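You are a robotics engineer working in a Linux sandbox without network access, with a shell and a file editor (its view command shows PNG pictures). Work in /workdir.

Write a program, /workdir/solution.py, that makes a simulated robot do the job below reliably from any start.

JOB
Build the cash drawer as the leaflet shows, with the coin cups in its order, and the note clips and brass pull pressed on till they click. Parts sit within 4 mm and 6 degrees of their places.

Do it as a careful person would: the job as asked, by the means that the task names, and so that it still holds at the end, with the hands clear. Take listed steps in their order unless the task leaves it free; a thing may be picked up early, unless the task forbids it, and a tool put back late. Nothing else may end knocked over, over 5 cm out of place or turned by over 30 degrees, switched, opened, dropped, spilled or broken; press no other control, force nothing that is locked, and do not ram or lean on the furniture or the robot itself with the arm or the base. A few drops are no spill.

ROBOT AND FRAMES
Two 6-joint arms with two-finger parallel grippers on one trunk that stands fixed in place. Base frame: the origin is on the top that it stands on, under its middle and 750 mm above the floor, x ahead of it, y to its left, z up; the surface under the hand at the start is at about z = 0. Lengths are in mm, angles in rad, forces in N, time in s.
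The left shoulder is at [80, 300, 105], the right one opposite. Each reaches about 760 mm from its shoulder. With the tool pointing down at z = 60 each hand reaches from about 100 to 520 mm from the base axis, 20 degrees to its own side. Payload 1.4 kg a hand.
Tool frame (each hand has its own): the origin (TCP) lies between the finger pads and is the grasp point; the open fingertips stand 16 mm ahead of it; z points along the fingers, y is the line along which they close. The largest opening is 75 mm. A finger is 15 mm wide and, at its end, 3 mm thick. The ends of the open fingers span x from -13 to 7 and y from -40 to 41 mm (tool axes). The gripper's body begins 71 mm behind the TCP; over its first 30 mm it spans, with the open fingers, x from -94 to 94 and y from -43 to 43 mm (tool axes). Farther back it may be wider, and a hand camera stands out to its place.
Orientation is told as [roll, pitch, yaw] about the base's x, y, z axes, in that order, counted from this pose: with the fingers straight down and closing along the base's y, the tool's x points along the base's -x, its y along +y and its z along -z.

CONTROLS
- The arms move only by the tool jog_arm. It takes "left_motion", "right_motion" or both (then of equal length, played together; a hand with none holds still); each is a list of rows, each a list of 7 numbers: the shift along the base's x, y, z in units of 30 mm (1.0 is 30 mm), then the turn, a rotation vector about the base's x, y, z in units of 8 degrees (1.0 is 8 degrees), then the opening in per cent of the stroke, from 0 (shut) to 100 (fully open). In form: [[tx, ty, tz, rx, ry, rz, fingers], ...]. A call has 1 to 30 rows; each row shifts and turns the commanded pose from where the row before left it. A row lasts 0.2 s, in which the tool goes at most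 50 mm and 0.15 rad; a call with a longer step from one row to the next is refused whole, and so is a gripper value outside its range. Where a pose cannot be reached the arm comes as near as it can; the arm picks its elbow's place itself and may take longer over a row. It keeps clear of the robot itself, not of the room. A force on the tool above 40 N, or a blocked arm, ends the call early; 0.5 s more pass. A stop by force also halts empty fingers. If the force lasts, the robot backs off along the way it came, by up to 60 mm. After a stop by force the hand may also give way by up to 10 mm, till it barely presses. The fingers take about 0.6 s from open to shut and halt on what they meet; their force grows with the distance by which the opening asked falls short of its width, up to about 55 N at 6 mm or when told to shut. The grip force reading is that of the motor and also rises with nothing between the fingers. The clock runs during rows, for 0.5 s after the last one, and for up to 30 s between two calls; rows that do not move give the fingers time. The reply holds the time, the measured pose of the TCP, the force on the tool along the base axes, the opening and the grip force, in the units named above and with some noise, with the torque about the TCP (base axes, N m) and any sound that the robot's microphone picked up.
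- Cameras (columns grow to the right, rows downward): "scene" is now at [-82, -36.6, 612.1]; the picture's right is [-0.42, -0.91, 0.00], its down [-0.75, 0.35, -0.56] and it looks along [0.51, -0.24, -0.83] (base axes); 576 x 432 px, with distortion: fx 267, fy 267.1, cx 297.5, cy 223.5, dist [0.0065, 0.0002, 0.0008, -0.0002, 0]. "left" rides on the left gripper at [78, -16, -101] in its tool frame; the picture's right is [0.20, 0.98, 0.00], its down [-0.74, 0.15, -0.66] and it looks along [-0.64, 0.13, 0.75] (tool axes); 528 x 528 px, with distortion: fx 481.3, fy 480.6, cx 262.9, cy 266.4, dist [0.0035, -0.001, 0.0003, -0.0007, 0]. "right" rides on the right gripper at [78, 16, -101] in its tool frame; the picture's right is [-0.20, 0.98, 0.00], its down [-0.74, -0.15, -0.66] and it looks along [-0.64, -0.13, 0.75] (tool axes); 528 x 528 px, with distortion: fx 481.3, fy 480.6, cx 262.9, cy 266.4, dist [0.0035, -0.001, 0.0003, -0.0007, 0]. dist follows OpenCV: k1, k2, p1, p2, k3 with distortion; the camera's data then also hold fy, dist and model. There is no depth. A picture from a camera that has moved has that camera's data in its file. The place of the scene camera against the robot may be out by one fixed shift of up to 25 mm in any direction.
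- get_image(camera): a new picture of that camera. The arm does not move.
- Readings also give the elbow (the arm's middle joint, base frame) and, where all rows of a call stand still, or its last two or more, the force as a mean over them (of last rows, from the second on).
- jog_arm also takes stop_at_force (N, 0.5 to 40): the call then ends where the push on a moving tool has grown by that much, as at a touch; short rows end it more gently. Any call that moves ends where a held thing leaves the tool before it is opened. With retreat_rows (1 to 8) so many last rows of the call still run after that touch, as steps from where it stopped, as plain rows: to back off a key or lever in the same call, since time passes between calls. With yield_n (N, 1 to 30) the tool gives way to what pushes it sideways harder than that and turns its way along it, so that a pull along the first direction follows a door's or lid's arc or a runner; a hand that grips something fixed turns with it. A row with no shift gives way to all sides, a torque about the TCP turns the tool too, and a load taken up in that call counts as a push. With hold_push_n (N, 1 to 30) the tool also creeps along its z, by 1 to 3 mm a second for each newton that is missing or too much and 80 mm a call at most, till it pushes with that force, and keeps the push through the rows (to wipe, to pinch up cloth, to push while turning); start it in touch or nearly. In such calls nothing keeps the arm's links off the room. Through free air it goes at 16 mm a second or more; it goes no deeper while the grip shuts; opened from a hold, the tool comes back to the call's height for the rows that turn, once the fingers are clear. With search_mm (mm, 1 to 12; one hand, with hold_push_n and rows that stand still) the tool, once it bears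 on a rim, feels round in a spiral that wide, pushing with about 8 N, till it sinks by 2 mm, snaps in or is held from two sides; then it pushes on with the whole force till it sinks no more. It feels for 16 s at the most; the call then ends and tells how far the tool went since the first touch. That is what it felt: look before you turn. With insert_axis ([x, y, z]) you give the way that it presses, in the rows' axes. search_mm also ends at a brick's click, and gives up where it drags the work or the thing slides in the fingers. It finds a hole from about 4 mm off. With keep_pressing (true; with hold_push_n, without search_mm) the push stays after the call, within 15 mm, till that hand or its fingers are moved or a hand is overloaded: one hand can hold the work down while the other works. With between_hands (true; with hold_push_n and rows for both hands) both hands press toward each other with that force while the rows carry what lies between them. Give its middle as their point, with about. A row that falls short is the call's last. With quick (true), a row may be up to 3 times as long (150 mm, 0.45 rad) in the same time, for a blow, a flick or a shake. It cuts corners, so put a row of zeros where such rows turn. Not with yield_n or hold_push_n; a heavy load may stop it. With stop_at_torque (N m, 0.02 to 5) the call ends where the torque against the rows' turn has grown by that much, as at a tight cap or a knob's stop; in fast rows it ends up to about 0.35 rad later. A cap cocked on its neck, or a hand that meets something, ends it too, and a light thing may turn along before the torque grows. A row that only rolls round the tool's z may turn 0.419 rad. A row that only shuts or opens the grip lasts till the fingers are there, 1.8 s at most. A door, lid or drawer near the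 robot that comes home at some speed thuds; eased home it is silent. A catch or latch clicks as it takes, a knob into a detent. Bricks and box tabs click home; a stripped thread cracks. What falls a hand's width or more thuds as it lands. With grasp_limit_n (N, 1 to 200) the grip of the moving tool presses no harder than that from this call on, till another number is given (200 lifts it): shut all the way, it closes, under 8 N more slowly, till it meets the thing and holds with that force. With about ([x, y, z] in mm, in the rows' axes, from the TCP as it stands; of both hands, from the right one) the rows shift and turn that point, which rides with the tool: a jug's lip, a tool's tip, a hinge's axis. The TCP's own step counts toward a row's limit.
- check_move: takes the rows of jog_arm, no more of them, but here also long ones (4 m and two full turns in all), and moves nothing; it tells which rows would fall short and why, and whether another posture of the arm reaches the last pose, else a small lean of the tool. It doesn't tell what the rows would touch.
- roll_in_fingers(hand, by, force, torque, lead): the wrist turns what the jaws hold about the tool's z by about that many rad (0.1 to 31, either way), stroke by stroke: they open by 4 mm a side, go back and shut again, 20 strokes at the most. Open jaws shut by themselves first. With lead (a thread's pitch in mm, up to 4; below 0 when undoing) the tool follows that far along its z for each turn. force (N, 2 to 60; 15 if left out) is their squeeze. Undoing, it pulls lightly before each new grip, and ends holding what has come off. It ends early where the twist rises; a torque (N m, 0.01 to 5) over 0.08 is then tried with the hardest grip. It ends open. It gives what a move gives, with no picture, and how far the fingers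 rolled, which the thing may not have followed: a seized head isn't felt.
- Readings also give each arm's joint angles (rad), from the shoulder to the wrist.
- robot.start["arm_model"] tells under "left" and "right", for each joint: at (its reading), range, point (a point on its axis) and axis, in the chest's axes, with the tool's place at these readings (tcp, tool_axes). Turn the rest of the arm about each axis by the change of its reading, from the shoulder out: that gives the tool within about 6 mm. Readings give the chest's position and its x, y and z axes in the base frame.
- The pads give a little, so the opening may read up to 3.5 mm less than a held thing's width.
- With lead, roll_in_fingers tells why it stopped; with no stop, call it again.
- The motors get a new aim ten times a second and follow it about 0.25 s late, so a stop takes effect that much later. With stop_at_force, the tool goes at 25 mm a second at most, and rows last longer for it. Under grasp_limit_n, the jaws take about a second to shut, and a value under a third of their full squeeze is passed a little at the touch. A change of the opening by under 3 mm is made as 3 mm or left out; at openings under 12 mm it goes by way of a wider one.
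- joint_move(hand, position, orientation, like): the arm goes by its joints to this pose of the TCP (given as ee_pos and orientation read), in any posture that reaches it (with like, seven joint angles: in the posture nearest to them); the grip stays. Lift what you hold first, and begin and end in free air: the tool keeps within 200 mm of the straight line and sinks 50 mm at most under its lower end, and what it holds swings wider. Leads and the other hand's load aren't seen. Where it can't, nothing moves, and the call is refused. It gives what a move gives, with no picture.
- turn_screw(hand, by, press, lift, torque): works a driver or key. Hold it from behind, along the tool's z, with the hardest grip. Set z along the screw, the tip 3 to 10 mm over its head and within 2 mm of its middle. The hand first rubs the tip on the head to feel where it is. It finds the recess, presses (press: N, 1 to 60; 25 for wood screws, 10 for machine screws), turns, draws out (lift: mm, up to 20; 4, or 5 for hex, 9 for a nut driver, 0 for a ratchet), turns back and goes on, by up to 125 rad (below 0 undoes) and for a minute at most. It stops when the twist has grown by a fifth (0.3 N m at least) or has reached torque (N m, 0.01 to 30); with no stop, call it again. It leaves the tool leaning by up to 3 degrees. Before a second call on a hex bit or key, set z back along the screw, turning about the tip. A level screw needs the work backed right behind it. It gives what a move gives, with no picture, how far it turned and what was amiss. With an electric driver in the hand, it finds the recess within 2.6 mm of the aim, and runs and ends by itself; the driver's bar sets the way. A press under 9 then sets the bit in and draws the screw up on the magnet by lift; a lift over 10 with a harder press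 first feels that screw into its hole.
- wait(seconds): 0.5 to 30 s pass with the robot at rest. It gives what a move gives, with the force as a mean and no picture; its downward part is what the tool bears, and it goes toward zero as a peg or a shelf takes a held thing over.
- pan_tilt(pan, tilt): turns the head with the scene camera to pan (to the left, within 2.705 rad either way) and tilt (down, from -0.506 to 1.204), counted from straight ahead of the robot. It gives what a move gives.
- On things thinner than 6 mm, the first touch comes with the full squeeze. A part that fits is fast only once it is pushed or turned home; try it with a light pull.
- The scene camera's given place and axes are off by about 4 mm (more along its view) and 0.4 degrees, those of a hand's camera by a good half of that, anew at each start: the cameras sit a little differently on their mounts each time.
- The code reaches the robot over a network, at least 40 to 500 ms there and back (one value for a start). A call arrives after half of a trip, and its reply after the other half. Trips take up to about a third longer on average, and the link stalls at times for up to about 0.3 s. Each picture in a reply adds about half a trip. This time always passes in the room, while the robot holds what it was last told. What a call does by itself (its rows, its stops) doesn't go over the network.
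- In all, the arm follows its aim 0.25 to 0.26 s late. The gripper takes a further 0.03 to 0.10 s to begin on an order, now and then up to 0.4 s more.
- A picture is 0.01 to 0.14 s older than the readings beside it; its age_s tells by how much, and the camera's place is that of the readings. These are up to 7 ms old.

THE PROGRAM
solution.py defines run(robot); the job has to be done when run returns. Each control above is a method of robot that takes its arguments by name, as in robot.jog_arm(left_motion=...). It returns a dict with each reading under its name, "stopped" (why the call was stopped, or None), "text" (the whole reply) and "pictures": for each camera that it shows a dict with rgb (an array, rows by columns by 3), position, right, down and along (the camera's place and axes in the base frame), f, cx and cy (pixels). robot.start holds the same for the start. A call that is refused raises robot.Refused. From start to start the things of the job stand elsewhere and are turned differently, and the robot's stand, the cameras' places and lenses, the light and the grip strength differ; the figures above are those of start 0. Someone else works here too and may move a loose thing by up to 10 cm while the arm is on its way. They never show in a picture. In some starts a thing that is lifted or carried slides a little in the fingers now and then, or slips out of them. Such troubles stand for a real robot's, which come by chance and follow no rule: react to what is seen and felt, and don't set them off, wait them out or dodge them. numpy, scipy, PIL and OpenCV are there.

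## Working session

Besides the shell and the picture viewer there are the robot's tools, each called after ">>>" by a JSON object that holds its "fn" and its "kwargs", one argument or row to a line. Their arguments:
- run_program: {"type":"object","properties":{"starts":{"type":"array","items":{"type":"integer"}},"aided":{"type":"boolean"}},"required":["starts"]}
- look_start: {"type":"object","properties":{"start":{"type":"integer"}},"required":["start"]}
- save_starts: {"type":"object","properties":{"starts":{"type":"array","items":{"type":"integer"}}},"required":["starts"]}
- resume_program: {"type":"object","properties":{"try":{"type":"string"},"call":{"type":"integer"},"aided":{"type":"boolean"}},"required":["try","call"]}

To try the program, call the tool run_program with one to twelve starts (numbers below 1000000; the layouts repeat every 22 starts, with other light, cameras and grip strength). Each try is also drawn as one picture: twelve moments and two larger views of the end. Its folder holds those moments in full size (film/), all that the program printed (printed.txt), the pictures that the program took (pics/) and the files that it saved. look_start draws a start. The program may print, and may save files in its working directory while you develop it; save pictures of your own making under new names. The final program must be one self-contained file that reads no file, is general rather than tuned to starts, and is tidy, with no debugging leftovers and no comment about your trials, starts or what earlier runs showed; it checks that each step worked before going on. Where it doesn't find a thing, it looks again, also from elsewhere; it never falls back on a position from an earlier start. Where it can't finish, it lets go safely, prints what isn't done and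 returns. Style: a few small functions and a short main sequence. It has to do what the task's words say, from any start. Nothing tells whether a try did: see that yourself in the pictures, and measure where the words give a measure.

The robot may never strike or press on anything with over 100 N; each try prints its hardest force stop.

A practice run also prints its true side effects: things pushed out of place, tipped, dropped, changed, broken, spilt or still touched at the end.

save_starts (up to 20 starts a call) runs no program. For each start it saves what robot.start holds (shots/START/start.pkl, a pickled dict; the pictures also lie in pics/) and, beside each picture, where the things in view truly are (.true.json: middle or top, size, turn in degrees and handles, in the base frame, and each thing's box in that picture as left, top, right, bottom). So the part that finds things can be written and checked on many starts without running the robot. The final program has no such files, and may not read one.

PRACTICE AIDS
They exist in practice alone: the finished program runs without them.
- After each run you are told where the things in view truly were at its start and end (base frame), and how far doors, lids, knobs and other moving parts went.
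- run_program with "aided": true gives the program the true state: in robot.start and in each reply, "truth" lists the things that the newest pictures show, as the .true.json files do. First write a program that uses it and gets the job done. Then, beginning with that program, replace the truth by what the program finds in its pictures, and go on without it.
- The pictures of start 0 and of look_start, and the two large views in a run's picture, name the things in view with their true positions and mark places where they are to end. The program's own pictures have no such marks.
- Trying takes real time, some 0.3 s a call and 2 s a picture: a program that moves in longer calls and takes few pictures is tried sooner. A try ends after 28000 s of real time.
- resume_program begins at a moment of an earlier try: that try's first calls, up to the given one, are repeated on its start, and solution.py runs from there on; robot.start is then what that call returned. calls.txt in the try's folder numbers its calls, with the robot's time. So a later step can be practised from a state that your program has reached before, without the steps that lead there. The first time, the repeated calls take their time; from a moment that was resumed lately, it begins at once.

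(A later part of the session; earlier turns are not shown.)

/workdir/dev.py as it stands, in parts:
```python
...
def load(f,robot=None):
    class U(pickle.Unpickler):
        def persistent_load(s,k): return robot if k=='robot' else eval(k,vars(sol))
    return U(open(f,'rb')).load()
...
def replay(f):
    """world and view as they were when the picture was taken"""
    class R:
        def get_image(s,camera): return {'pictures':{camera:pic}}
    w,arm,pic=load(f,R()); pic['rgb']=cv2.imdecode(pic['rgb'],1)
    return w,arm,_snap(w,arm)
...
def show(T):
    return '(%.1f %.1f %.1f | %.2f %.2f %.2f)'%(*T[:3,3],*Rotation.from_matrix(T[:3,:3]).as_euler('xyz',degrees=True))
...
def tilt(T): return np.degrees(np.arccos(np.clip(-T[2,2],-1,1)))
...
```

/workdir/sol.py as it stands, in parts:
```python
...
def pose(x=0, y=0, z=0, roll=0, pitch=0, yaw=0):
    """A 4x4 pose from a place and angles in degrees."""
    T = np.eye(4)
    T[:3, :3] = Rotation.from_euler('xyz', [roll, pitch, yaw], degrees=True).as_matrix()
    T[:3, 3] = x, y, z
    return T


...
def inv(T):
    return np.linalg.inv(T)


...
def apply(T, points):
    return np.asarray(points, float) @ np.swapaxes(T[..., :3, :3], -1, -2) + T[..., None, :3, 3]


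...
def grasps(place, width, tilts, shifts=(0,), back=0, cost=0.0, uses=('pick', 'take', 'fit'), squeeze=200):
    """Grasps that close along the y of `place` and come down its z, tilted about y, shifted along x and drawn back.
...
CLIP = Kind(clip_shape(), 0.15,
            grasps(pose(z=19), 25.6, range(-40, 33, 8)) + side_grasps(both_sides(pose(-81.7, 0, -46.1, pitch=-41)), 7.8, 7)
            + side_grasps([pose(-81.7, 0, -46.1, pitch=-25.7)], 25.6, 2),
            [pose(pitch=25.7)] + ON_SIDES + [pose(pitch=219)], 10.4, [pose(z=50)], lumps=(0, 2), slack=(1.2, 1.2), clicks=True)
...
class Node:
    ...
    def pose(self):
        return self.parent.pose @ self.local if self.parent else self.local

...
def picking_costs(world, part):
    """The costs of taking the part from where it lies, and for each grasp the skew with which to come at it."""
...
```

View /workdir/tmp/b.png

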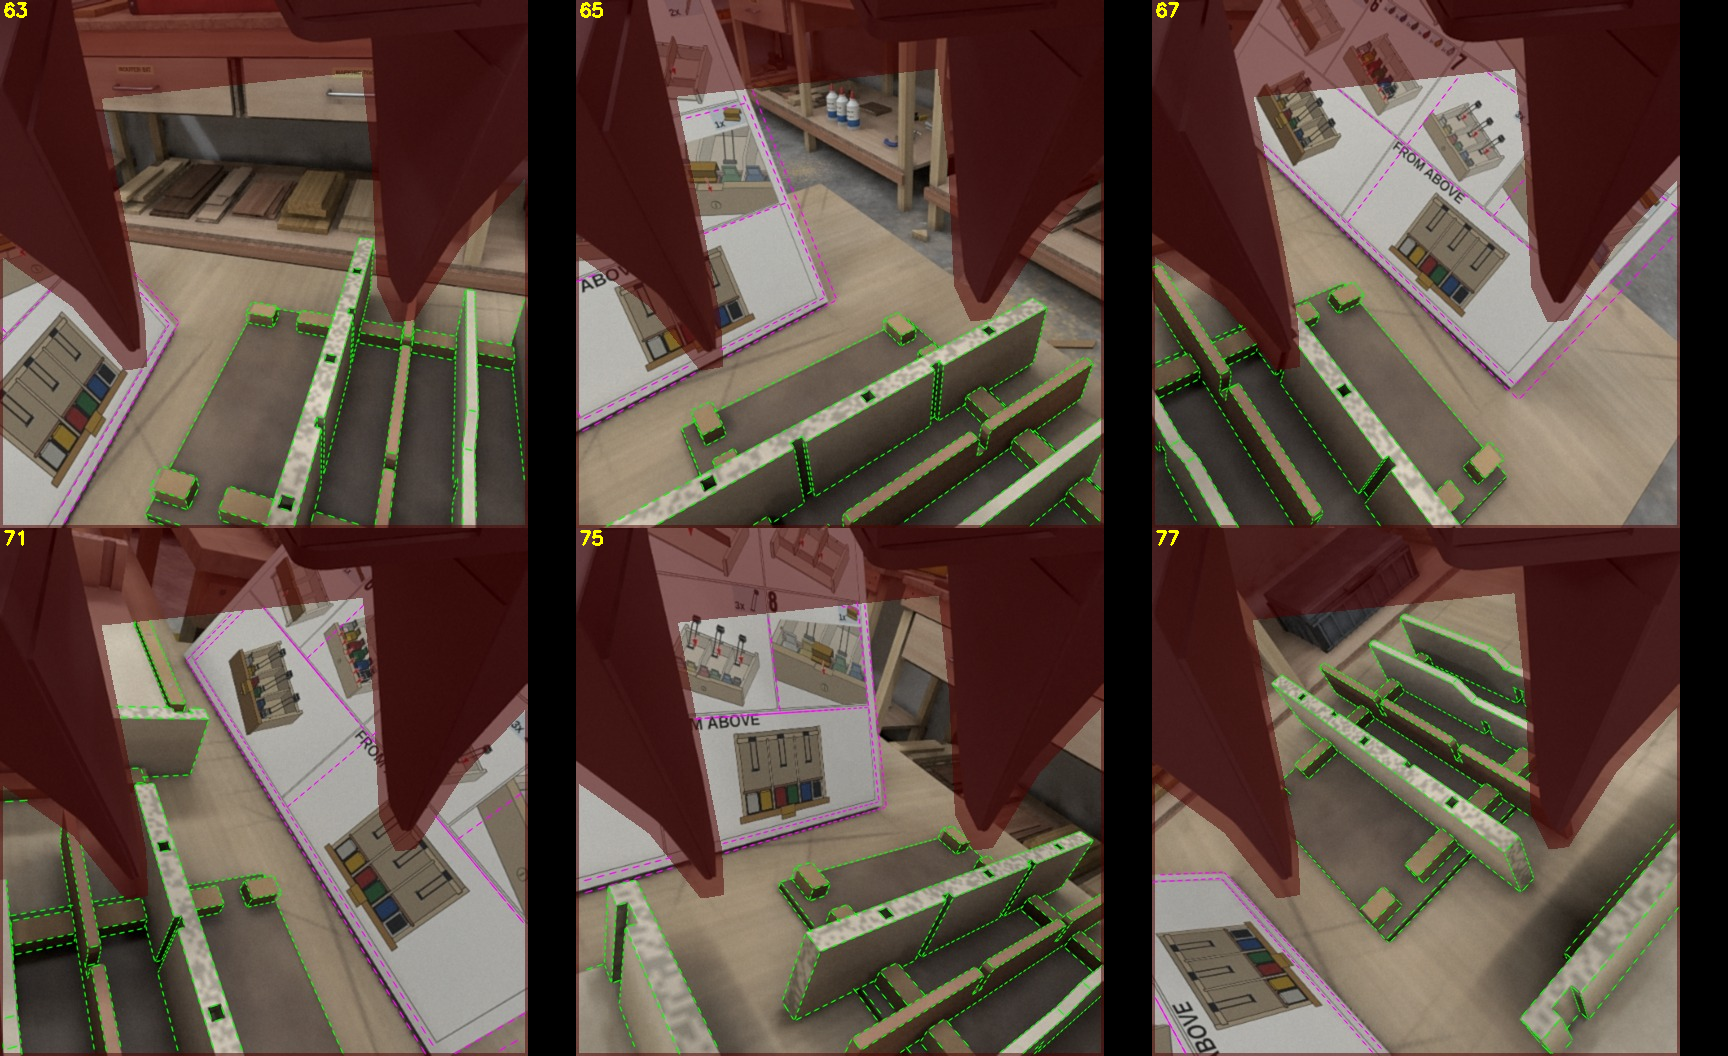

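View /workdir/tmp/a.png

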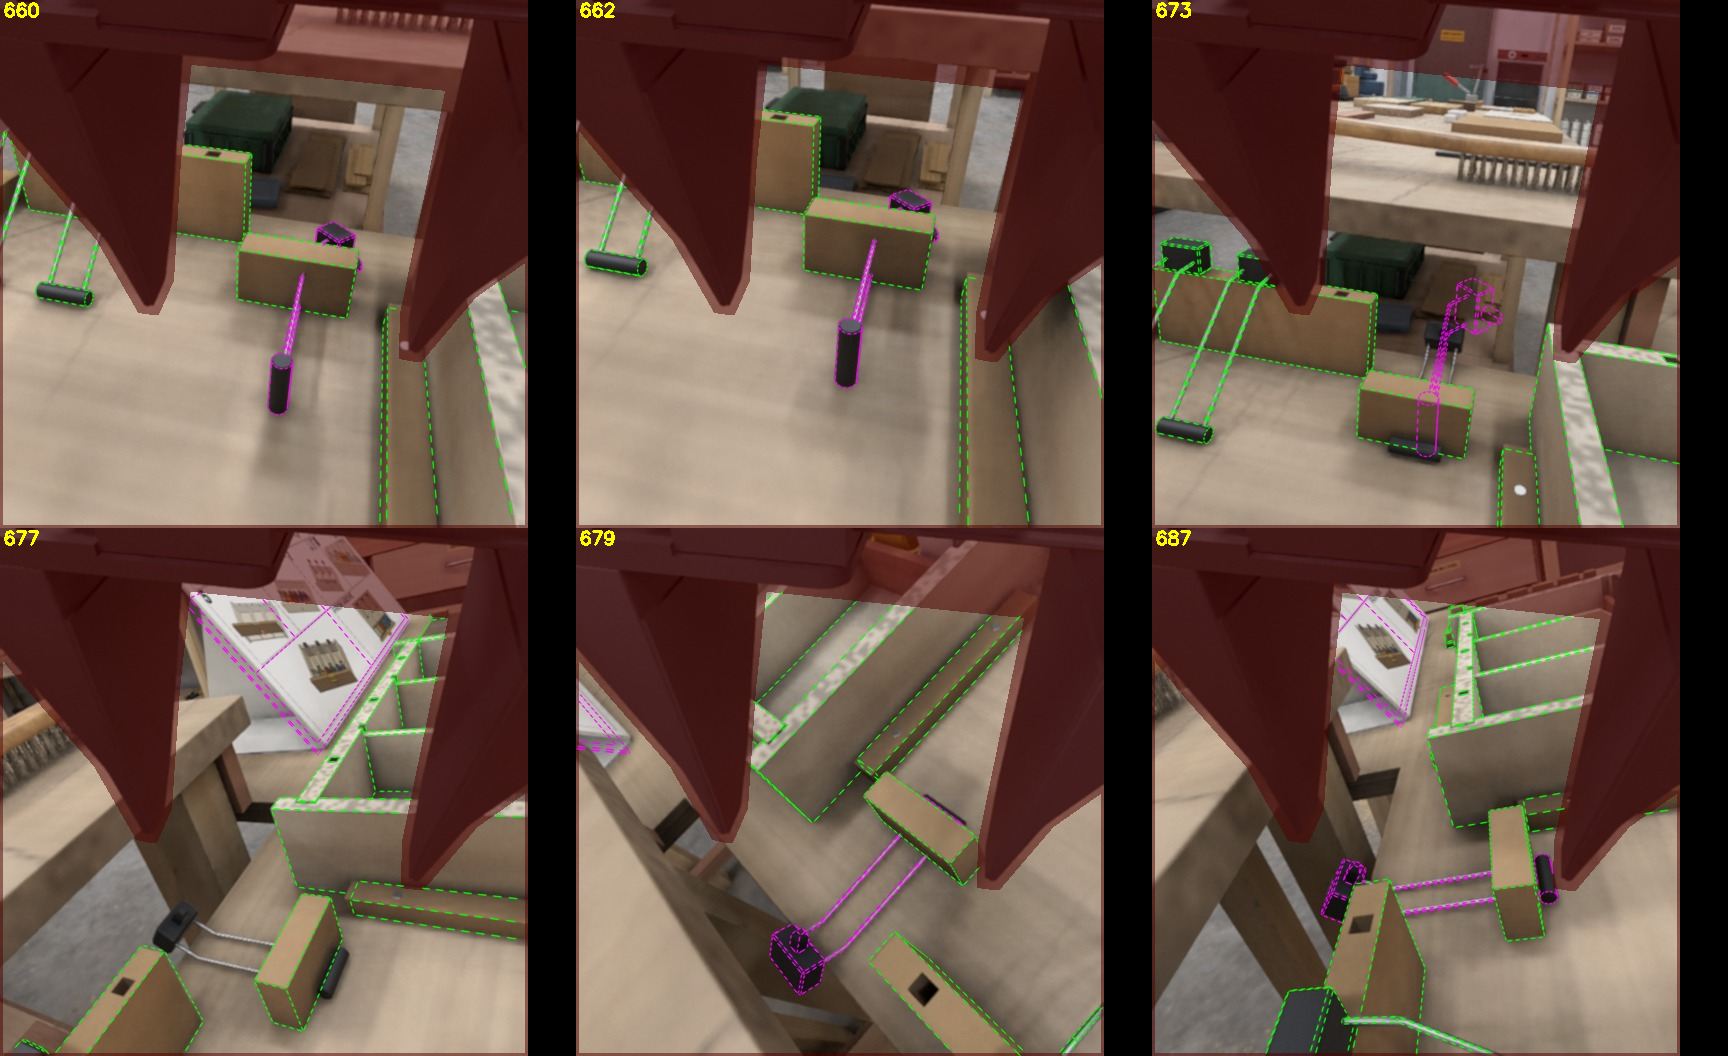

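```bash
cd /workdir; for r in $(ls -d runs/0[23]*_start2 runs/0[23]*_start24 runs/0[23]*_start46 2>/dev/null); do echo == $r; grep -A400 "FITTED.*cup" $r/log.txt | grep "LEG note\|^note clip\|stopped\|FITTED note\|FOUND note\|PASSED\|^END" | cut -c1-150 | head -14; done; for s in 72 74 77 80 84; do echo == $s;  grep "LEG note\|^note clip\|stopped\|PASSED" runs/047_start$s/log.txt | cut -c1-130; done
```

```text
== runs/025_start2
== runs/030_start2
== runs/035_start24
LEG note clip  left grasp 6 tilt 17 skew 0 -> (220.0 95.0 10.0 | 0.00 25.70 -40.73) 2s
LEG note clip  right grasp 8 tilt 18 skew 0 -> home tilt 8 0s
CHECKPOINT FITTED note clip 891 t=2046
LEG note clip  left grasp 0 tilt 41 skew 0 -> home tilt 40 1s
CHECKPOINT FITTED note clip 933 t=2129
LEG note clip  left grasp 22 tilt 15 skew 0 -> PASS home tilt 0 0s
note clip: it does not show in the hand
FOUND note clip [966] (157.8 164.1 6.0 | 31.06 27.77 -112.72)
LEG note clip  left grasp 8 tilt 35 skew 4 -> (105.0 105.0 10.0 | 0.00 25.70 158.80) 2s
note clip: the left arm was held back
LEG note clip  left grasp 4 tilt 28 skew 4 -> (110.0 95.0 10.0 | 0.00 25.70 157.54) 3s
LEG note clip  right grasp 8 tilt 18 skew 0 -> home tilt 8 1s
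CHECKPOINT FITTED note clip 1069 t=2449
== 72
LEG note clip  left grasp 6 w25 c0.0 tilt 16 skew 0 -> (145.0 115.0 10.0 | 0.00 25.70 -8.07) 6s
LEG note clip  right grasp 8 w25 c0.0 tilt 18 skew 0 -> home tilt 8 0s
LEG note clip  left grasp 0 w25 c0.0 tilt 40 skew 0 -> home tilt 40 0s
LEG note clip  left grasp 27 w7 c0.0 tilt 15 skew 0 -> PASS home tilt 80 3s
PASSED [770] [0.34 0.2  1.19 1.51 1.09 0.68] [ 1.34 -0.19  1.9   0.51  1.78 -1.39]
   [792] stops so far: 1 / stopped in row 4 (right hand): the arm was blocked (hand on something outside); the commanded pose is n
== 74
LEG note clip  right grasp 0 w25 c0.0 tilt 40 skew 6 -> home tilt 40 7s
LEG note clip  left grasp 0 w25 c0.0 tilt 40 skew 0 -> home tilt 40 0s
LEG note clip  left grasp 25 w7 c0.0 tilt 0 skew 0 -> PASS home tilt 90 4s
PASSED [710] [0.16 0.48 1.09 1.51 0.7  0.47] [ 1.03 -0.11  1.85  0.68  1.43 -1.76]
== 77
LEG note clip  left grasp 25 w7 c0.0 tilt 0 skew 0 -> PASS home tilt 90 4s
PASSED [616] [0.13 0.2  1.53 1.51 0.9  0.72] [ 1.16 -0.28  2.14  0.37  1.27 -1.64]
LEG note clip  right grasp 0 w25 c0.0 tilt 40 skew 0 -> home tilt 40 1s
LEG note clip  left grasp 8 w25 c0.0 tilt 7 skew 0 -> (210.0 100.0 10.0 | -0.00 25.70 -1.71) 2s
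LEG note clip  right grasp 4 w25 c0.0 tilt 2 skew 0 -> home tilt 24 1s
== 80
LEG note clip  left grasp 6 w25 c0.0 tilt 17 skew 0 -> (230.0 120.0 10.0 | -0.00 25.70 19.25) 3s
LEG note clip  left grasp 22 w7 c0.0 tilt 15 skew 0 -> PASS home tilt 100 3s
PASSED [714] [ 0.53 -0.41  1.98  1.26  0.52 -1.91] [ 1.48 -0.45  1.88  1.09  1.44 -1.57]
LEG note clip  right grasp 0 w25 c0.0 tilt 14 skew 0 -> home tilt 40 0s
LEG note clip  left grasp 22 w7 c0.0 tilt 15 skew 0 -> PASS home tilt 100 2s
PASSED [805] [ 0.53 -0.41  1.99  1.27  0.52 -1.91] [ 1.49 -0.44  1.88  1.09  1.44 -1.56]
== 84
LEG note clip  left grasp 27 w7 c0.0 tilt 15 skew 0 -> PASS home tilt 80 14s
PASSED [620] [0.34 0.22 1.18 1.49 1.1  0.67] [ 1.11 -0.26  2.01  0.45  1.34 -1.5 ]
LEG note clip  left grasp 2 w25 c0.0 tilt 32 skew 0 -> (210.0 50.0 10.0 | -0.00 25.70 -22.90) 3s
LEG note clip  right grasp 6 w25 c0.0 tilt 10 skew 0 -> home tilt 16 0s
LEG note clip  left grasp 25 w7 c0.0 tilt 0 skew 0 -> PASS home tilt 90 2s
PASSED [743] [ 0.27 -0.22  1.24  1.5   0.92  0.62] [ 1.52 -0.28  1.84  0.68  1.9  -1.77]grep: runs/025_start2/log.txt: No such file or directory
```

```bash
cd /workdir; grep -n "^66[2-7] " runs/047_start68/calls.txt | cut -c1-200; sed -n '/FOUND note clip/p' runs/047_start68/log.txt | head; python - <<'EOF'
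from dev import *
w,_=load('runs/047_start68/tr0666.pkl'); a=w.arms[0]
print(show(w.holder.pose), show(a.pose))
w,arm,v=replay('runs/047_start68/v0662.pkl')
for c in w.clips: print(show(c.pose), show(inv(w.holder.pose)@c.pose))
c=[c for c in w.clips if c.pose[2,3]<20][0]
print(apply(inv(w.holder.pose)@c.pose,[[0,0,9],[0,0,-10],[-21,0,7],[-81.7,0,-46.1]]))
C=picking_costs(w,c)[0]
for k in np.argsort(C.min(0))[:12]: print(k,C[:,k],CLIP.grasps[k].width,tilt(c.pose@CLIP.grasps[k].pose).round(),show(c.pose@CLIP.grasps[k].pose))
EOF
```

```text
662:662 1554.1 s get_image
663:663 1556.2 s jog_arm
664:664 1558.0 s jog_arm
665:665 1559.5 s jog_arm
666:666 1561.0 s jog_arm
667:667 1562.4 s jog_arm
FOUND note clip [104] (391.4 14.5 12.6 | -90.03 0.05 -40.29)
FOUND note clip [679] (446.2 31.8 19.2 | 179.95 -39.42 -0.41)
(416.5 143.4 -0.0 | 0.00 0.00 -0.04) (316.2 25.3 55.8 | -177.48 19.65 -178.10)
(390.6 13.6 12.5 | -90.14 0.27 -40.42) (-25.8 -129.9 12.5 | -90.14 0.27 -40.37)
(416.7 144.1 50.7 | 0.23 -0.52 0.08) (0.2 0.6 50.7 | 0.23 -0.52 0.14)
(417.0 194.2 50.4 | -0.41 -0.31 -0.48) (0.5 50.7 50.4 | -0.41 -0.31 -0.43)
[[ -19.96 -122.99   12.45]
 [ -32.27 -137.47   12.5 ]
 [ -37.26 -110.92   12.56]
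 [-117.9  -112.05   12.98]]
24 [2.39 0.05] 7.8 0.0 (298.5 31.5 21.5 | 179.93 -0.30 -179.42)
22 [4.19 0.19] 7.8 15.0 (296.0 31.5 22.4 | 179.93 14.70 -179.44)
20 [2.92 0.72] 7.8 30.0 (293.2 31.4 22.2 | 179.92 29.70 -179.46)
26 [1.97 6.9 ] 7.8 15.0 (301.1 31.5 22.4 | 179.93 -15.30 -179.40)
23 [11.74  8.37] 7.8 15.0 (296.0 31.5 22.4 | -179.93 -14.70 0.56)
0 [inf inf] 25.6 90.0 (402.9 28.1 12.4 | -90.07 -0.30 179.58)
2 [inf inf] 25.6 90.0 (402.9 28.1 12.4 | -90.02 -0.31 171.58)
1 [inf inf] 25.6 90.0 (402.9 28.1 12.4 | 90.07 0.30 -0.42)
8 [inf inf] 25.6 90.0 (402.9 28.1 12.4 | -89.90 -0.29 147.58)
9 [inf inf] 25.6 90.0 (402.9 28.1 12.4 | 89.90 0.29 -32.42)
10 [inf inf] 25.6 90.0 (402.9 28.1 12.4 | -89.86 -0.27 139.58)
3 [inf inf] 25.6 90.0 (402.9 28.1 12.4 | 90.02 0.31 -8.42)
```

```bash
cd /workdir; sed -n '/LEG note clip  left grasp 22/,/FOUND note/p' runs/035_start24/log.txt | cut -c1-200 | head -24; ls -d runs/*_start2 runs/*_start24 runs/*_start46; ls runs/035_start24/o09[3-6]*
```

```text
LEG note clip  left grasp 22 tilt 15 skew 0 -> PASS home tilt 0 0s
  fit 941 cam 0.6mm 0.24deg 0.3s jig 0.79/40, case 0.69/23, clip ho 0.79/84, back bo 0.56/3
  fit 941 cam 0.4mm 0.05deg 0.1s note cl 0.78/48
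  fit 943 cam 0.6mm 0.07deg 0.3s jig 0.77/44, case 0.61/8, clip ho 0.80/84
  fit 943 cam 0.4mm 0.06deg 0.1s note cl 0.78/49
 hold [946] width 6.6 (-0.2 -1.2 0.4 | 0.30 -0.10 0.21)
  fit 948 cam 1.0mm 0.31deg 0.5s jig 0.77/50, case 0.78/46, clip ho 0.79/46, back bo 0.56/6
  fit 948 cam 0.0mm 0.00deg 0.3s note cl 0.57/5 d3.3/1.1
  fit 948 cam 0.0mm 0.00deg 0.4s note cl 0.56/6 d1.3/0.9
  fit 948 cam 0.0mm 0.00deg 0.1s note cl 0.63/6 d14.0/9.2
note clip: it does not show in the hand
RECOVER [948] [('left', 6.8, True), ('right', 75.0, False)]
  fit 953 cam 0.3mm 0.35deg 0.4s jig 0.71/13, case 0.53/5, clip ho 0.79/23, back bo 0.72/4, note cl 0.71/8, brass p 0.70/63
  fit 953 cam 0.0mm 0.00deg 0.2s note cl 0.61/6 d0.9/0.6
  fit 953 cam 0.0mm 0.00deg 0.2s note cl 0.62/6 d5.4/1.0
  fit 953 cam 0.0mm 0.00deg 0.1s note cl 0.45/4
locate note clip [957]
  fit 959 cam 0.4mm 0.26deg 0.4s jig 0.77/22, case 0.77/38, clip ho 0.75/21, cross r 0.85/2, divider 0.82/6, divider 0.84/5, oak fro 0.77/27, red cup 0.80/3, green c 0.73/8, blue cu 0.74/5, yellow  0.
  fit 959 cam 0.0mm 0.00deg 0.4s note cl 0.37/64
  fit 959 cam 0.0mm 0.00deg 0.1s note cl 0.35/66
  fit 959 cam 0.0mm 0.00deg 0.1s note cl 0.41/56
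  fit 961 cam 0.6mm 0.24deg 0.3s jig 0.51/10
  fit 961 cam 0.0mm 0.00deg 0.2s note cl 0.45/62
  fit 961 cam 0.0mm 0.00deg 0.1s note cl 0.41/57
runs/025_start2
runs/030_start2
runs/035_start24
runs/041_start2
runs/045_start2
runs/035_start24/o0933.jpg
runs/035_start24/o0938.jpg
runs/035_start24/o0941.jpg
runs/035_start24/o0943.jpg
runs/035_start24/o0948.jpg
runs/035_start24/o0953.jpg
runs/035_start24/o0959.jpg
runs/035_start24/o0961.jpg
runs/035_start24/o0963.jpg
runs/035_start24/o0966.jpgls: cannot access 'runs/*_start46': No such file or directory
```

```bash
cd /workdir; ls; wc -l src/*.py; cat solution.py; cat build.py
```

```text
__pycache__
ba.py
bfit.py
build.py
data.py
dd.py
dev.py
drop2_hook.py
drop_hook.py
e.py
e1.py
e2.py
e3.py
ex.py
fake.py
fr.py
geo.py
hd.py
kin.py
lag.py
lg.sh
mfit.py
mon.sh
mont.py
ms.py
old
ortho.py
ov.py
pics
probe_hook.py
runs
rv.py
shots
sol.py
solution.py
src
st.py
st2.py
start0
stop_hook.py
sub.py
t1.py
t10.py
t11.py
t12.py
t2.py
t3.py
t4.py
t5.py
t6.py
t7.py
t8.py
t9.py
tmp
vis.py
why.py
x1.py
x10.py
x11.py
x12.py
x13.py
x14.py
x15.py
x16.py
x17.py
x18.py
x19.py
x2.py
x20.py
x21.py
x22.py
x23.py
x24.py
x25.py
x26.py
x27.py
x28.py
x29.py
x3.py
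x30.py
x31.py
x32.py
x33.py
x4.py
x5.py
x6.py
x7.py
x8.py
x9.py
z.py
   145 src/a_geometry.py
   188 src/b_parts.py
   308 src/c_arm.py
   254 src/d_vision.py
   204 src/e_world.py
   408 src/f_finding.py
   247 src/g_planning.py
   280 src/h_handling.py
   110 src/i_main.py
  2144 total
import sys; sys.path.insert(0,'/workdir')
from dev import main as run
import glob,sys
src=''.join(open(f).read() for f in sorted(glob.glob('/workdir/src/*.py')))
open('/workdir/sol.py','w').write(src)
if len(sys.argv)>1: open('/workdir/solution.py','w').write(src)
```

```bash
cd /workdir; cat src/a_geometry.py src/b_parts.py
```

```text
"""Builds the cash drawer of the leaflet with two arms.

Every thing is a solid model whose edges are matched to the camera pictures. One Kalman filter
holds the places of all things, the cameras and the errors of the arms. Lengths are in mm.
"""
import copy
import itertools
import re
from contextlib import suppress
from functools import lru_cache
from types import SimpleNamespace

import cv2
import numpy as np
from scipy.optimize import linear_sum_assignment
from scipy.spatial import ConvexHull
from scipy.spatial.transform import Rotation


class Trouble(Exception):
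    """A step did not work."""


class Lost(Trouble):
    """A part is nowhere to be seen."""


class Stopped(Trouble):
    """The robot ended a move early."""


# ---------------------------------------------------------------- poses and solids

def pose(x=0, y=0, z=0, roll=0, pitch=0, yaw=0):
    """A 4x4 pose from a place and angles in degrees."""
    T = np.eye(4)
    T[:3, :3] = Rotation.from_euler('xyz', [roll, pitch, yaw], degrees=True).as_matrix()
    T[:3, 3] = x, y, z
    return T


def from_twist(twist):
    """Poses from shifts and rotation vectors."""
    twist = np.array(twist, float)
    T = np.broadcast_to(np.eye(4), twist.shape[:-1] + (4, 4)).copy()
    T[..., :3, :3] = Rotation.from_rotvec(twist[..., 3:]).as_matrix()
    T[..., :3, 3] = twist[..., :3]
    return T


def to_twist(T):
    return np.r_[T[:3, 3], Rotation.from_matrix(T[:3, :3]).as_rotvec()]


def inv(T):
    return np.linalg.inv(T)


def turn_between(T, other):
    """The angle between two poses, in degrees."""
    return np.degrees(norm(to_twist(inv(T) @ other)[3:]))


def apply(T, points):
    return np.asarray(points, float) @ np.swapaxes(T[..., :3, :3], -1, -2) + T[..., None, :3, 3]


def skew(v):
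    return np.cross(np.eye(3), v)


def adjoint(T):
    R = T[:3, :3]
    return np.block([[R, skew(T[:3, 3]) @ R], [np.zeros((3, 3)), R]])


def norm(v):
    return np.linalg.norm(v, axis=-1)


def box(x0, x1, y0, y1, z0, z1):
    return np.array(list(itertools.product((x0, x1), (y0, y1), (z0, z1))), float)


def rod(a, b, radius, sides=8):
    a, b = np.array(a, float), np.array(b, float)
    u, v = np.linalg.svd([b - a])[2][1:]
    turn = np.arange(sides)[:, None] * 2 * np.pi / sides
    ring = radius * (u * np.cos(turn) + v * np.sin(turn))
    return np.r_[a + ring, b + ring]


def mirrored(*solids):
    return [np.array(solid) * [1, side, 1] for solid in solids for side in (1, -1)]


class Shape:
    """A union of convex solids, with flat marks drawn on it."""

    def __init__(self, solids, marks=()):
        self.solids = [np.array(corners, float) for corners in solids]
        self.planes, edges = [], []
        for corners in self.solids:
            planes = ConvexHull(corners).equations
            planes = planes[np.unique(planes.round(3) + 0.0, axis=0, return_index=True)[1]]
            on = (np.abs(corners @ planes[:, :3].T + planes[:, 3]) < 0.02).astype(int)
            self.planes.append(planes)
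            edges += list(corners[np.argwhere(np.triu(on @ on.T, 1) >= 2)])
        self.solid_edges = len(edges)
        for mark in marks:
            edges += list(np.stack([mark, np.roll(mark, 1, axis=0)], axis=1))
        self.edges = np.array(edges, float)
        self.corners = np.vstack(self.solids)
        self.middle = (self.corners.min(0) + self.corners.max(0)) / 2
        self.radius = norm(self.corners - self.middle).max()
        self.skins = {}

    def edge_pieces(self, step):
        """Middles and half-lengths of pieces of the edges, and the edge that each is on."""
        start, run = self.edges[:, 0], self.edges[:, 1] - self.edges[:, 0]
        count = np.maximum(1, np.round(norm(run) / step)).astype(int)
        edge = np.repeat(np.arange(len(count)), count)
        share = (np.concatenate([np.arange(n) for n in count]) + 0.5) / count[edge]
        return start[edge] + run[edge] * share[:, None], (run / count[:, None])[edge] / 2, edge

    def gap(self, points, far=30.0):
        """Distance of points from the shape, negative inside it and at most `far`."""
        gaps = np.full(points.shape[:-1], far)
        near = (np.abs(points - self.middle) < np.ptp(self.corners, axis=0) / 2 + far).all(-1)
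        if near.any():
            gaps[near] = np.min([(planes[:, :3] @ points[near].T + planes[:, 3:]).max(0) for planes in self.planes], 0)
        return np.minimum(gaps, far)

    def skin(self, step):
        """Points all over the surface, about a step apart."""
        if step not in self.skins:
            points = [self.corners]
            for corners in self.solids:
                for a, b, c in corners[ConvexHull(corners).simplices]:
                    n = int(max(norm([a - b, b - c, c - a])) / step * 1.5) + 1
                    i, j = np.nonzero(np.add.outer(np.arange(n + 1), np.arange(n + 1)) <= n)
                    points.append(a + np.outer(i / n, b - a) + np.outer(j / n, c - a))
            points = np.vstack(points)
            self.skins[step] = points[np.unique(np.floor(points / step), axis=0, return_index=True)[1]]
        return self.skins[step]


# ---------------------------------------------------------------- the things of the job
# In each thing's own frame x points to the drawer's back, y to its left and z up.

def case_shape():
    def tail(z, x, neck, wide):
        return [[-103.5, 141 + s * neck, z] for s in (1, -1)] + [[x, 141 + s * wide, z] for s in (1, -1)]
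    return Shape([box(-103.5, 111.5, -140, 140, 0, 8)] + mirrored(
        box(-103.5, 111.5, 140, 147, 0, 60), box(-103.5, -45.8, 135, 140, 8, 60),
        box(-39.2, 86.65, 135, 140, 8, 60), box(99.35, 111.5, 135, 140, 8, 60),
        tail(0, -111.5, 4, 6) + tail(56, -111.5, 4, 6), tail(56, -111.5, 4, 6) + tail(60, -108.4, 2.4, 4.4)))


def rack_shape():
    teeth = (-112, -94), (-86, -56), (-48, -18), (-10, 21), (35, 70), (90, 112.5)
    return Shape([box(-112, 112.5, -94, 94, 0, 6)] + mirrored(*(box(*tooth, 71, 85, 6, 16.8) for tooth in teeth)))


def back_shape():
    holes = [box(-3.15, 3.15, y - 3.15, y + 3.15, 26, 26)[[0, 2, 6, 4]] for y in (-92, 0, 92)]
    return Shape([box(-2.1, 6, -139, 139, -26, 26), box(-6, -2.1, -42.7, 42.7, -26, 26)]
                 + mirrored(box(-6, -2.1, 49.3, 139, -26, 26)), holes)


def slab(axis, half, *outline):
    """A prism from an outline in the upright plane along x (axis 0) or y (axis 1)."""
    return [[(u, v, z), (v, u, z)][axis] for u, z in outline for v in (half, -half)]


def rail_shape():
    middle = slab(1, 3, (-42.5, -0.5), (42.5, -0.5), (42.5, 14), (41, 17), (-41, 17), (-42.5, 14))
    return Shape([box(-3, 3, -139, 139, -17, -0.5), middle]
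                 + mirrored(slab(1, 3, (49.5, -0.5), (139, -0.5), (139, 17), (51, 17), (49.5, 14))))


def divider_shape():
    return Shape([slab(0, 3, (-96.5, -5.7), (-39.55, -5.7), (-39.55, -20), (-41.05, -23), (-96.5, -23)),
                  slab(0, 3, (96.5, -5.7), (-32.45, -5.7), (-32.45, -20), (-30.95, -23), (96.5, -23)),
                  box(-96.5, 96.5, -3, 3, -5.7, 11), slab(0, 3, (-28, 11), (96.5, 11), (96.5, 23), (-12, 23))])


def front_shape():
    sockets = [box(9, 9, y - 4.5, y + 4.5, -35, 19)[[0, 1, 3, 2]] for y in (-141, 141)]
    keyhole = rod([-9, 0, 0], [-10, 0, 0], 9, 12)[:12]
    return Shape([box(-9, 9, -158, 158, -35, 30)] + mirrored(box(-9, 9, 25.7, 158, 30, 35)), sockets + [keyhole])


def cup_shape():
    def ring(a, b, cut, z):
        half = np.array([[a, b - cut, z], [a - cut, b, z], [cut - a, b, z], [-a, b - cut, z]])
        return np.r_[half, half * [-1, -1, 1]]
    rings = [ring(28, 21, 3, 30), ring(26, 19, 2, 30), ring(26.7, 19, 3, 0), ring(24.7, 17, 2, 0)]
    walls = [np.vstack([r[[i - 1, i]] for r in rings]) for i in range(8)]
    return Shape(walls + [np.r_[rings[3], ring(24.7, 17, 2, 2)], box(25, 28, -14.2, 14.2, 30, 54)])


def clip_shape():
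    head = np.r_[box(-6.5, 6.5, -12, 12, 1.5, 17.1), box(-5.6, 5.6, -12.9, 12.9, 1.5, 17.1), box(-5.6, 5.6, -12, 12, 0.6, 18)]
    peg = np.r_[box(-2.9, 2.9, -2.9, 2.9, -7.3, 0.6), box(-1.5, 1.5, -1.5, 1.5, -10.4, -10.4)[::2]]
    wire = [-6.5, 9.1, 8.2], [-21.1, 9.1, 7.3], [-81.7, 9.1, -46.1]
    return Shape([head, peg, rod([-81.7, -12.8, -46.1], [-81.7, 12.8, -46.1], 3.9, 12)]
                 + mirrored(rod(*wire[:2], 0.8, 4), rod(*wire[1:], 0.8, 4)))


def pull_shape():
    return Shape([box(-11.6, 11.6, -25, 25, 0, 2.2), box(9.2, 11.6, -25, 25, -16.3, 0),
                  box(-11.6, -9.2, -25, 25, -14.1, 0), box(-24, -9.2, -25, 25, -16.3, -14.1)])


def leaflet_shape():
    cells = [box(0, 0, y, y + 102, z, z + 89) for y in (-204, -102, 0, 102) for z in (96, 185)]
    cells += [box(0, 0, y, y + 204, 7, 96) for y in (-204, 0)]
    return Shape([apply(LEAFLET_FACE, box(0, 2, -213.5, 213.5, 0, 304))], [apply(LEAFLET_FACE, c[[0, 1, 3, 2]]) for c in cells])


@lru_cache(maxsize=None)
def finger_shape(opening, grow=0.0):
    def section(z, x0, x1, inner, outer):
        return [[x, opening / 2 + y, z] for x in (x0 - grow, x1 + grow) for y in (inner - grow / 4, outer + grow)]
    cuts = [section(15.5 + grow, -5, 5.6, 0, 2.6), section(-14.5, -26, 6, 0, 7.2),
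            section(-36, -50, 6.2, 1.2, 16), section(-51, -95, 6.3, 2, 21.5), section(-70, -95, 6.3, 2, 24)]
    slider = box(-95, 10, -opening / 2 - 25, opening / 2 + 25, -80, -65)
    return Shape(mirrored(*(a + b for a, b in zip(cuts, cuts[1:]))) + [slider])


def grasps(place, width, tilts, shifts=(0,), back=0, cost=0.0, uses=('pick', 'take', 'fit'), squeeze=200):
    """Grasps that close along the y of `place` and come down its z, tilted about y, shifted along x and drawn back.

    uses: whether they serve to pick the part up, to take it from the other hand and to fit it; squeeze: the most force, in N.
    """
    return [SimpleNamespace(pose=place @ pose(shift, pitch=tilt) @ pose(z=back, yaw=flip) @ TOOL_DOWN, width=width,
                            cost=cost + abs(shift) / 30, uses=uses, squeeze=squeeze)
            for tilt in tilts for shift in shifts for flip in (0, 180)]


def side_grasps(places, width, depth, shifts=(0,), cost=0.0, squeeze=200):
    """Grasps for a part that has fallen over, with the fingertips going `depth` past each place."""
    backs = {tilt: 15.5 + (5.6 * abs(np.sin(np.radians(tilt))) - depth) / np.cos(np.radians(tilt)) for tilt in range(-30, 31, 15)}
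    return [grasp for place in places for tilt, back in backs.items()
            for grasp in grasps(place, width, [tilt], shifts, back, cost, ['pick'], squeeze)]


def flat_grasps(place, width, depth, shifts):
    """Grasps on both edges of a fallen board: deep ones where it lies hollow, else shallow or askew."""
    sides = both_sides(place)
    askew = [side @ pose(z=-width / 120 * abs(roll), roll=roll) for side in sides for roll in (17, -17)]
    return (side_grasps(sides, width, depth + 7, shifts) + side_grasps(sides, width, depth, shifts, 3)
            + side_grasps(askew, width, depth, shifts, 12))


def passing_grasps(place, width, shifts):
    """Grasps on a board's faces that leave its middle free for the other hand."""
    return grasps(place, width, range(-40, 41, 20), shifts, cost=2, uses=('pick', 'take'))


def face_grasps(place, width, shifts):
    """Grasps on a board's faces near its middle, and shallow ones for when something stands close by."""
    return grasps(place, width, LEANS, shifts) + grasps(place @ pose(z=13), width, (-16, 0, 16), cost=12)


def both_sides(place):
    return [place @ side for side in ON_SIDES]


class Kind:
    """A sort of thing.

    rests: the ways it can lie on the table, the upright one first; propped: ways it may lie on something.
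    entry: the height over its place at which it first meets the drawer; slack: the x at which it has most room there, and farther in.
    lumps: the solids that bear its colour, if not all; stride: how far apart to feel for its way in.
    """

    def __init__(self, shape, weight=0.0, holds=(), rests=(), entry=0, propped=(), lumps=(), slack=(0, 0), stride=2.1, clicks=False):
        self.shape, self.weight, self.grasps = shape, weight, holds
        for number, grasp in enumerate(holds):
            grasp.number = number
        self.entry, self.slack, self.stride, self.clicks = entry, slack, stride, clicks
        self.rests, self.propped = [pose(z=-apply(rest, shape.corners)[:, 2].min()) @ rest for rest in rests], list(propped)
        self.lumps = [shape.solids[k] for k in lumps] or [shape.corners]
        self.topples = np.ptp(shape.corners, axis=0).min() < 8
        self.painted = Shape([shape.solids[k] for k in lumps] or shape.solids)


TOOL_DOWN = pose(pitch=180)
LEAFLET_FACE = pose(pitch=32.3)
LEANS = range(-24, 25, 8)
UPRIGHT, ON_SIDES, ON_ENDS = [pose()], [pose(roll=90), pose(roll=-90)], [pose(pitch=90), pose(pitch=-90)]
JIG = Kind(Shape([box(112.8, 127.8, -69.5, 69.5, 0, 11.5), box(-119.5, -104.5, -69.5, 69.5, 0, 5.4)]
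                 + mirrored(box(-68.3, 68.3, 148.1, 163.1, 0, 11.5))))
CASE = Kind(case_shape())
RACK = Kind(rack_shape())
HOLDER = Kind(Shape([box(-7, 7, -70, 70, 0, 51), box(-58, -42, -134.5, -79.5, 0, 30)]))
LEAFLET = Kind(leaflet_shape())
BACK = Kind(back_shape(), 1.1,
            face_grasps(pose(z=12, yaw=90), 12, (-20, 0, 20)) + passing_grasps(pose(z=12, yaw=90), 12, (-62, 62))
            + flat_grasps(pose(yaw=90), 52, 4, (-70, -25, 25, 70)), UPRIGHT + ON_ENDS, 52)
RAIL = Kind(rail_shape(), 0.35,
            face_grasps(pose(z=6, yaw=90), 6, (-20, 0, 20)) + passing_grasps(pose(z=6, yaw=90), 6, (-68, 68))
            + flat_grasps(pose(yaw=90), 34, 2.3, (-75, -25, 25, 75)), UPRIGHT + ON_ENDS, 52)
DIVIDER = Kind(divider_shape(), 0.3,
               face_grasps(pose(-16, z=10), 6, (0, 8)) + passing_grasps(pose(z=12), 6, (35, 65)) + passing_grasps(pose(z=2), 6, [-65])
               + flat_grasps(pose(), 46, 2.3, (0, 30, 60)) + flat_grasps(pose(z=-6), 34, 2.3, [-60]),
               UPRIGHT + ON_SIDES, 52, slack=(0.5, 2.5))
FRONT = Kind(front_shape(), 2.7,
             face_grasps(pose(z=16, yaw=90), 18, (-15, 0, 15)) + passing_grasps(pose(z=16, yaw=90), 18, (-45, 45))
             + flat_grasps(pose(z=-2.5, yaw=90), 65, 6, (-15, 15)), UPRIGHT + ON_ENDS, 54, slack=(-1.3, -0.6), stride=0.9)
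CUP = Kind(cup_shape(), 0.15,
           grasps(pose(26.5, z=52, yaw=90), 3, LEANS) + grasps(pose(26.5, z=52, yaw=90), 3, (-48, -36, 36, 48), cost=2, uses=['pick'])
           + grasps(pose(z=26), 43, range(-45, 46, 15), cost=4, uses=['pick'], squeeze=20)
           + side_grasps(both_sides(pose(z=12, pitch=90)), 55, 0, squeeze=20)
           + side_grasps([pose(z=12, pitch=pitch) for pitch in (90, 180, -90)], 40, 2, squeeze=20),
           UPRIGHT + ON_SIDES + ON_ENDS + [pose(pitch=204)], 68, slack=(0.3, -0.6))
CLIP = Kind(clip_shape(), 0.15,
            grasps(pose(z=19), 25.6, range(-40, 33, 8)) + side_grasps(both_sides(pose(-81.7, 0, -46.1, pitch=-41)), 7.8, 7)
            + side_grasps([pose(-81.7, 0, -46.1, pitch=-25.7)], 25.6, 2),
            [pose(pitch=25.7)] + ON_SIDES + [pose(pitch=219)], 10.4, [pose(z=50)], lumps=(0, 2), slack=(1.2, 1.2), clicks=True)
PULL = Kind(pull_shape(), 0.4,
            grasps(pose(z=5, yaw=90), 23.2, range(-40, 41, 8), (-12, 0, 12)) + grasps(pose(-5, z=4), 50, LEANS, cost=2)
            + side_grasps([pose(-8, z=-5, pitch=180), pose(z=-3, pitch=-90)], 50, 6) + side_grasps(both_sides(pose(z=-3, pitch=90)), 23.2, -16),
            UPRIGHT + ON_ENDS[:1] + [pose(pitch=180), pose(pitch=-53)] + ON_SIDES, 21.3, [pose(z=32)], clicks=True)

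HAND = Shape([box(-95, 12, -44, 44, -101, -71), rod([-44, 0, -101], [-44, 0, -190], 40), box(68, 104, -34, 34, -128, -92),
              box(-10, 68, -24, 24, -145, -105)])
DRAWER = Shape([box(-140, 128, -165, 165, 0, 76)])
STAND = Shape([rod([0, 0, 0], [0, 0, 25], 55), rod([0, 0, 0], [-135, 0, 560], 30)] + mirrored(box(22, 98, 196, 404, 0, 45)))
BENCHES = Shape([box(158, 600, 62, 1200, 70, 101), box(240, 600, 62, 1200, 0, 190),
                 box(100, 155, 420, 1200, 0, 44), box(62, 155, 390, 1200, 0, 18)])
```

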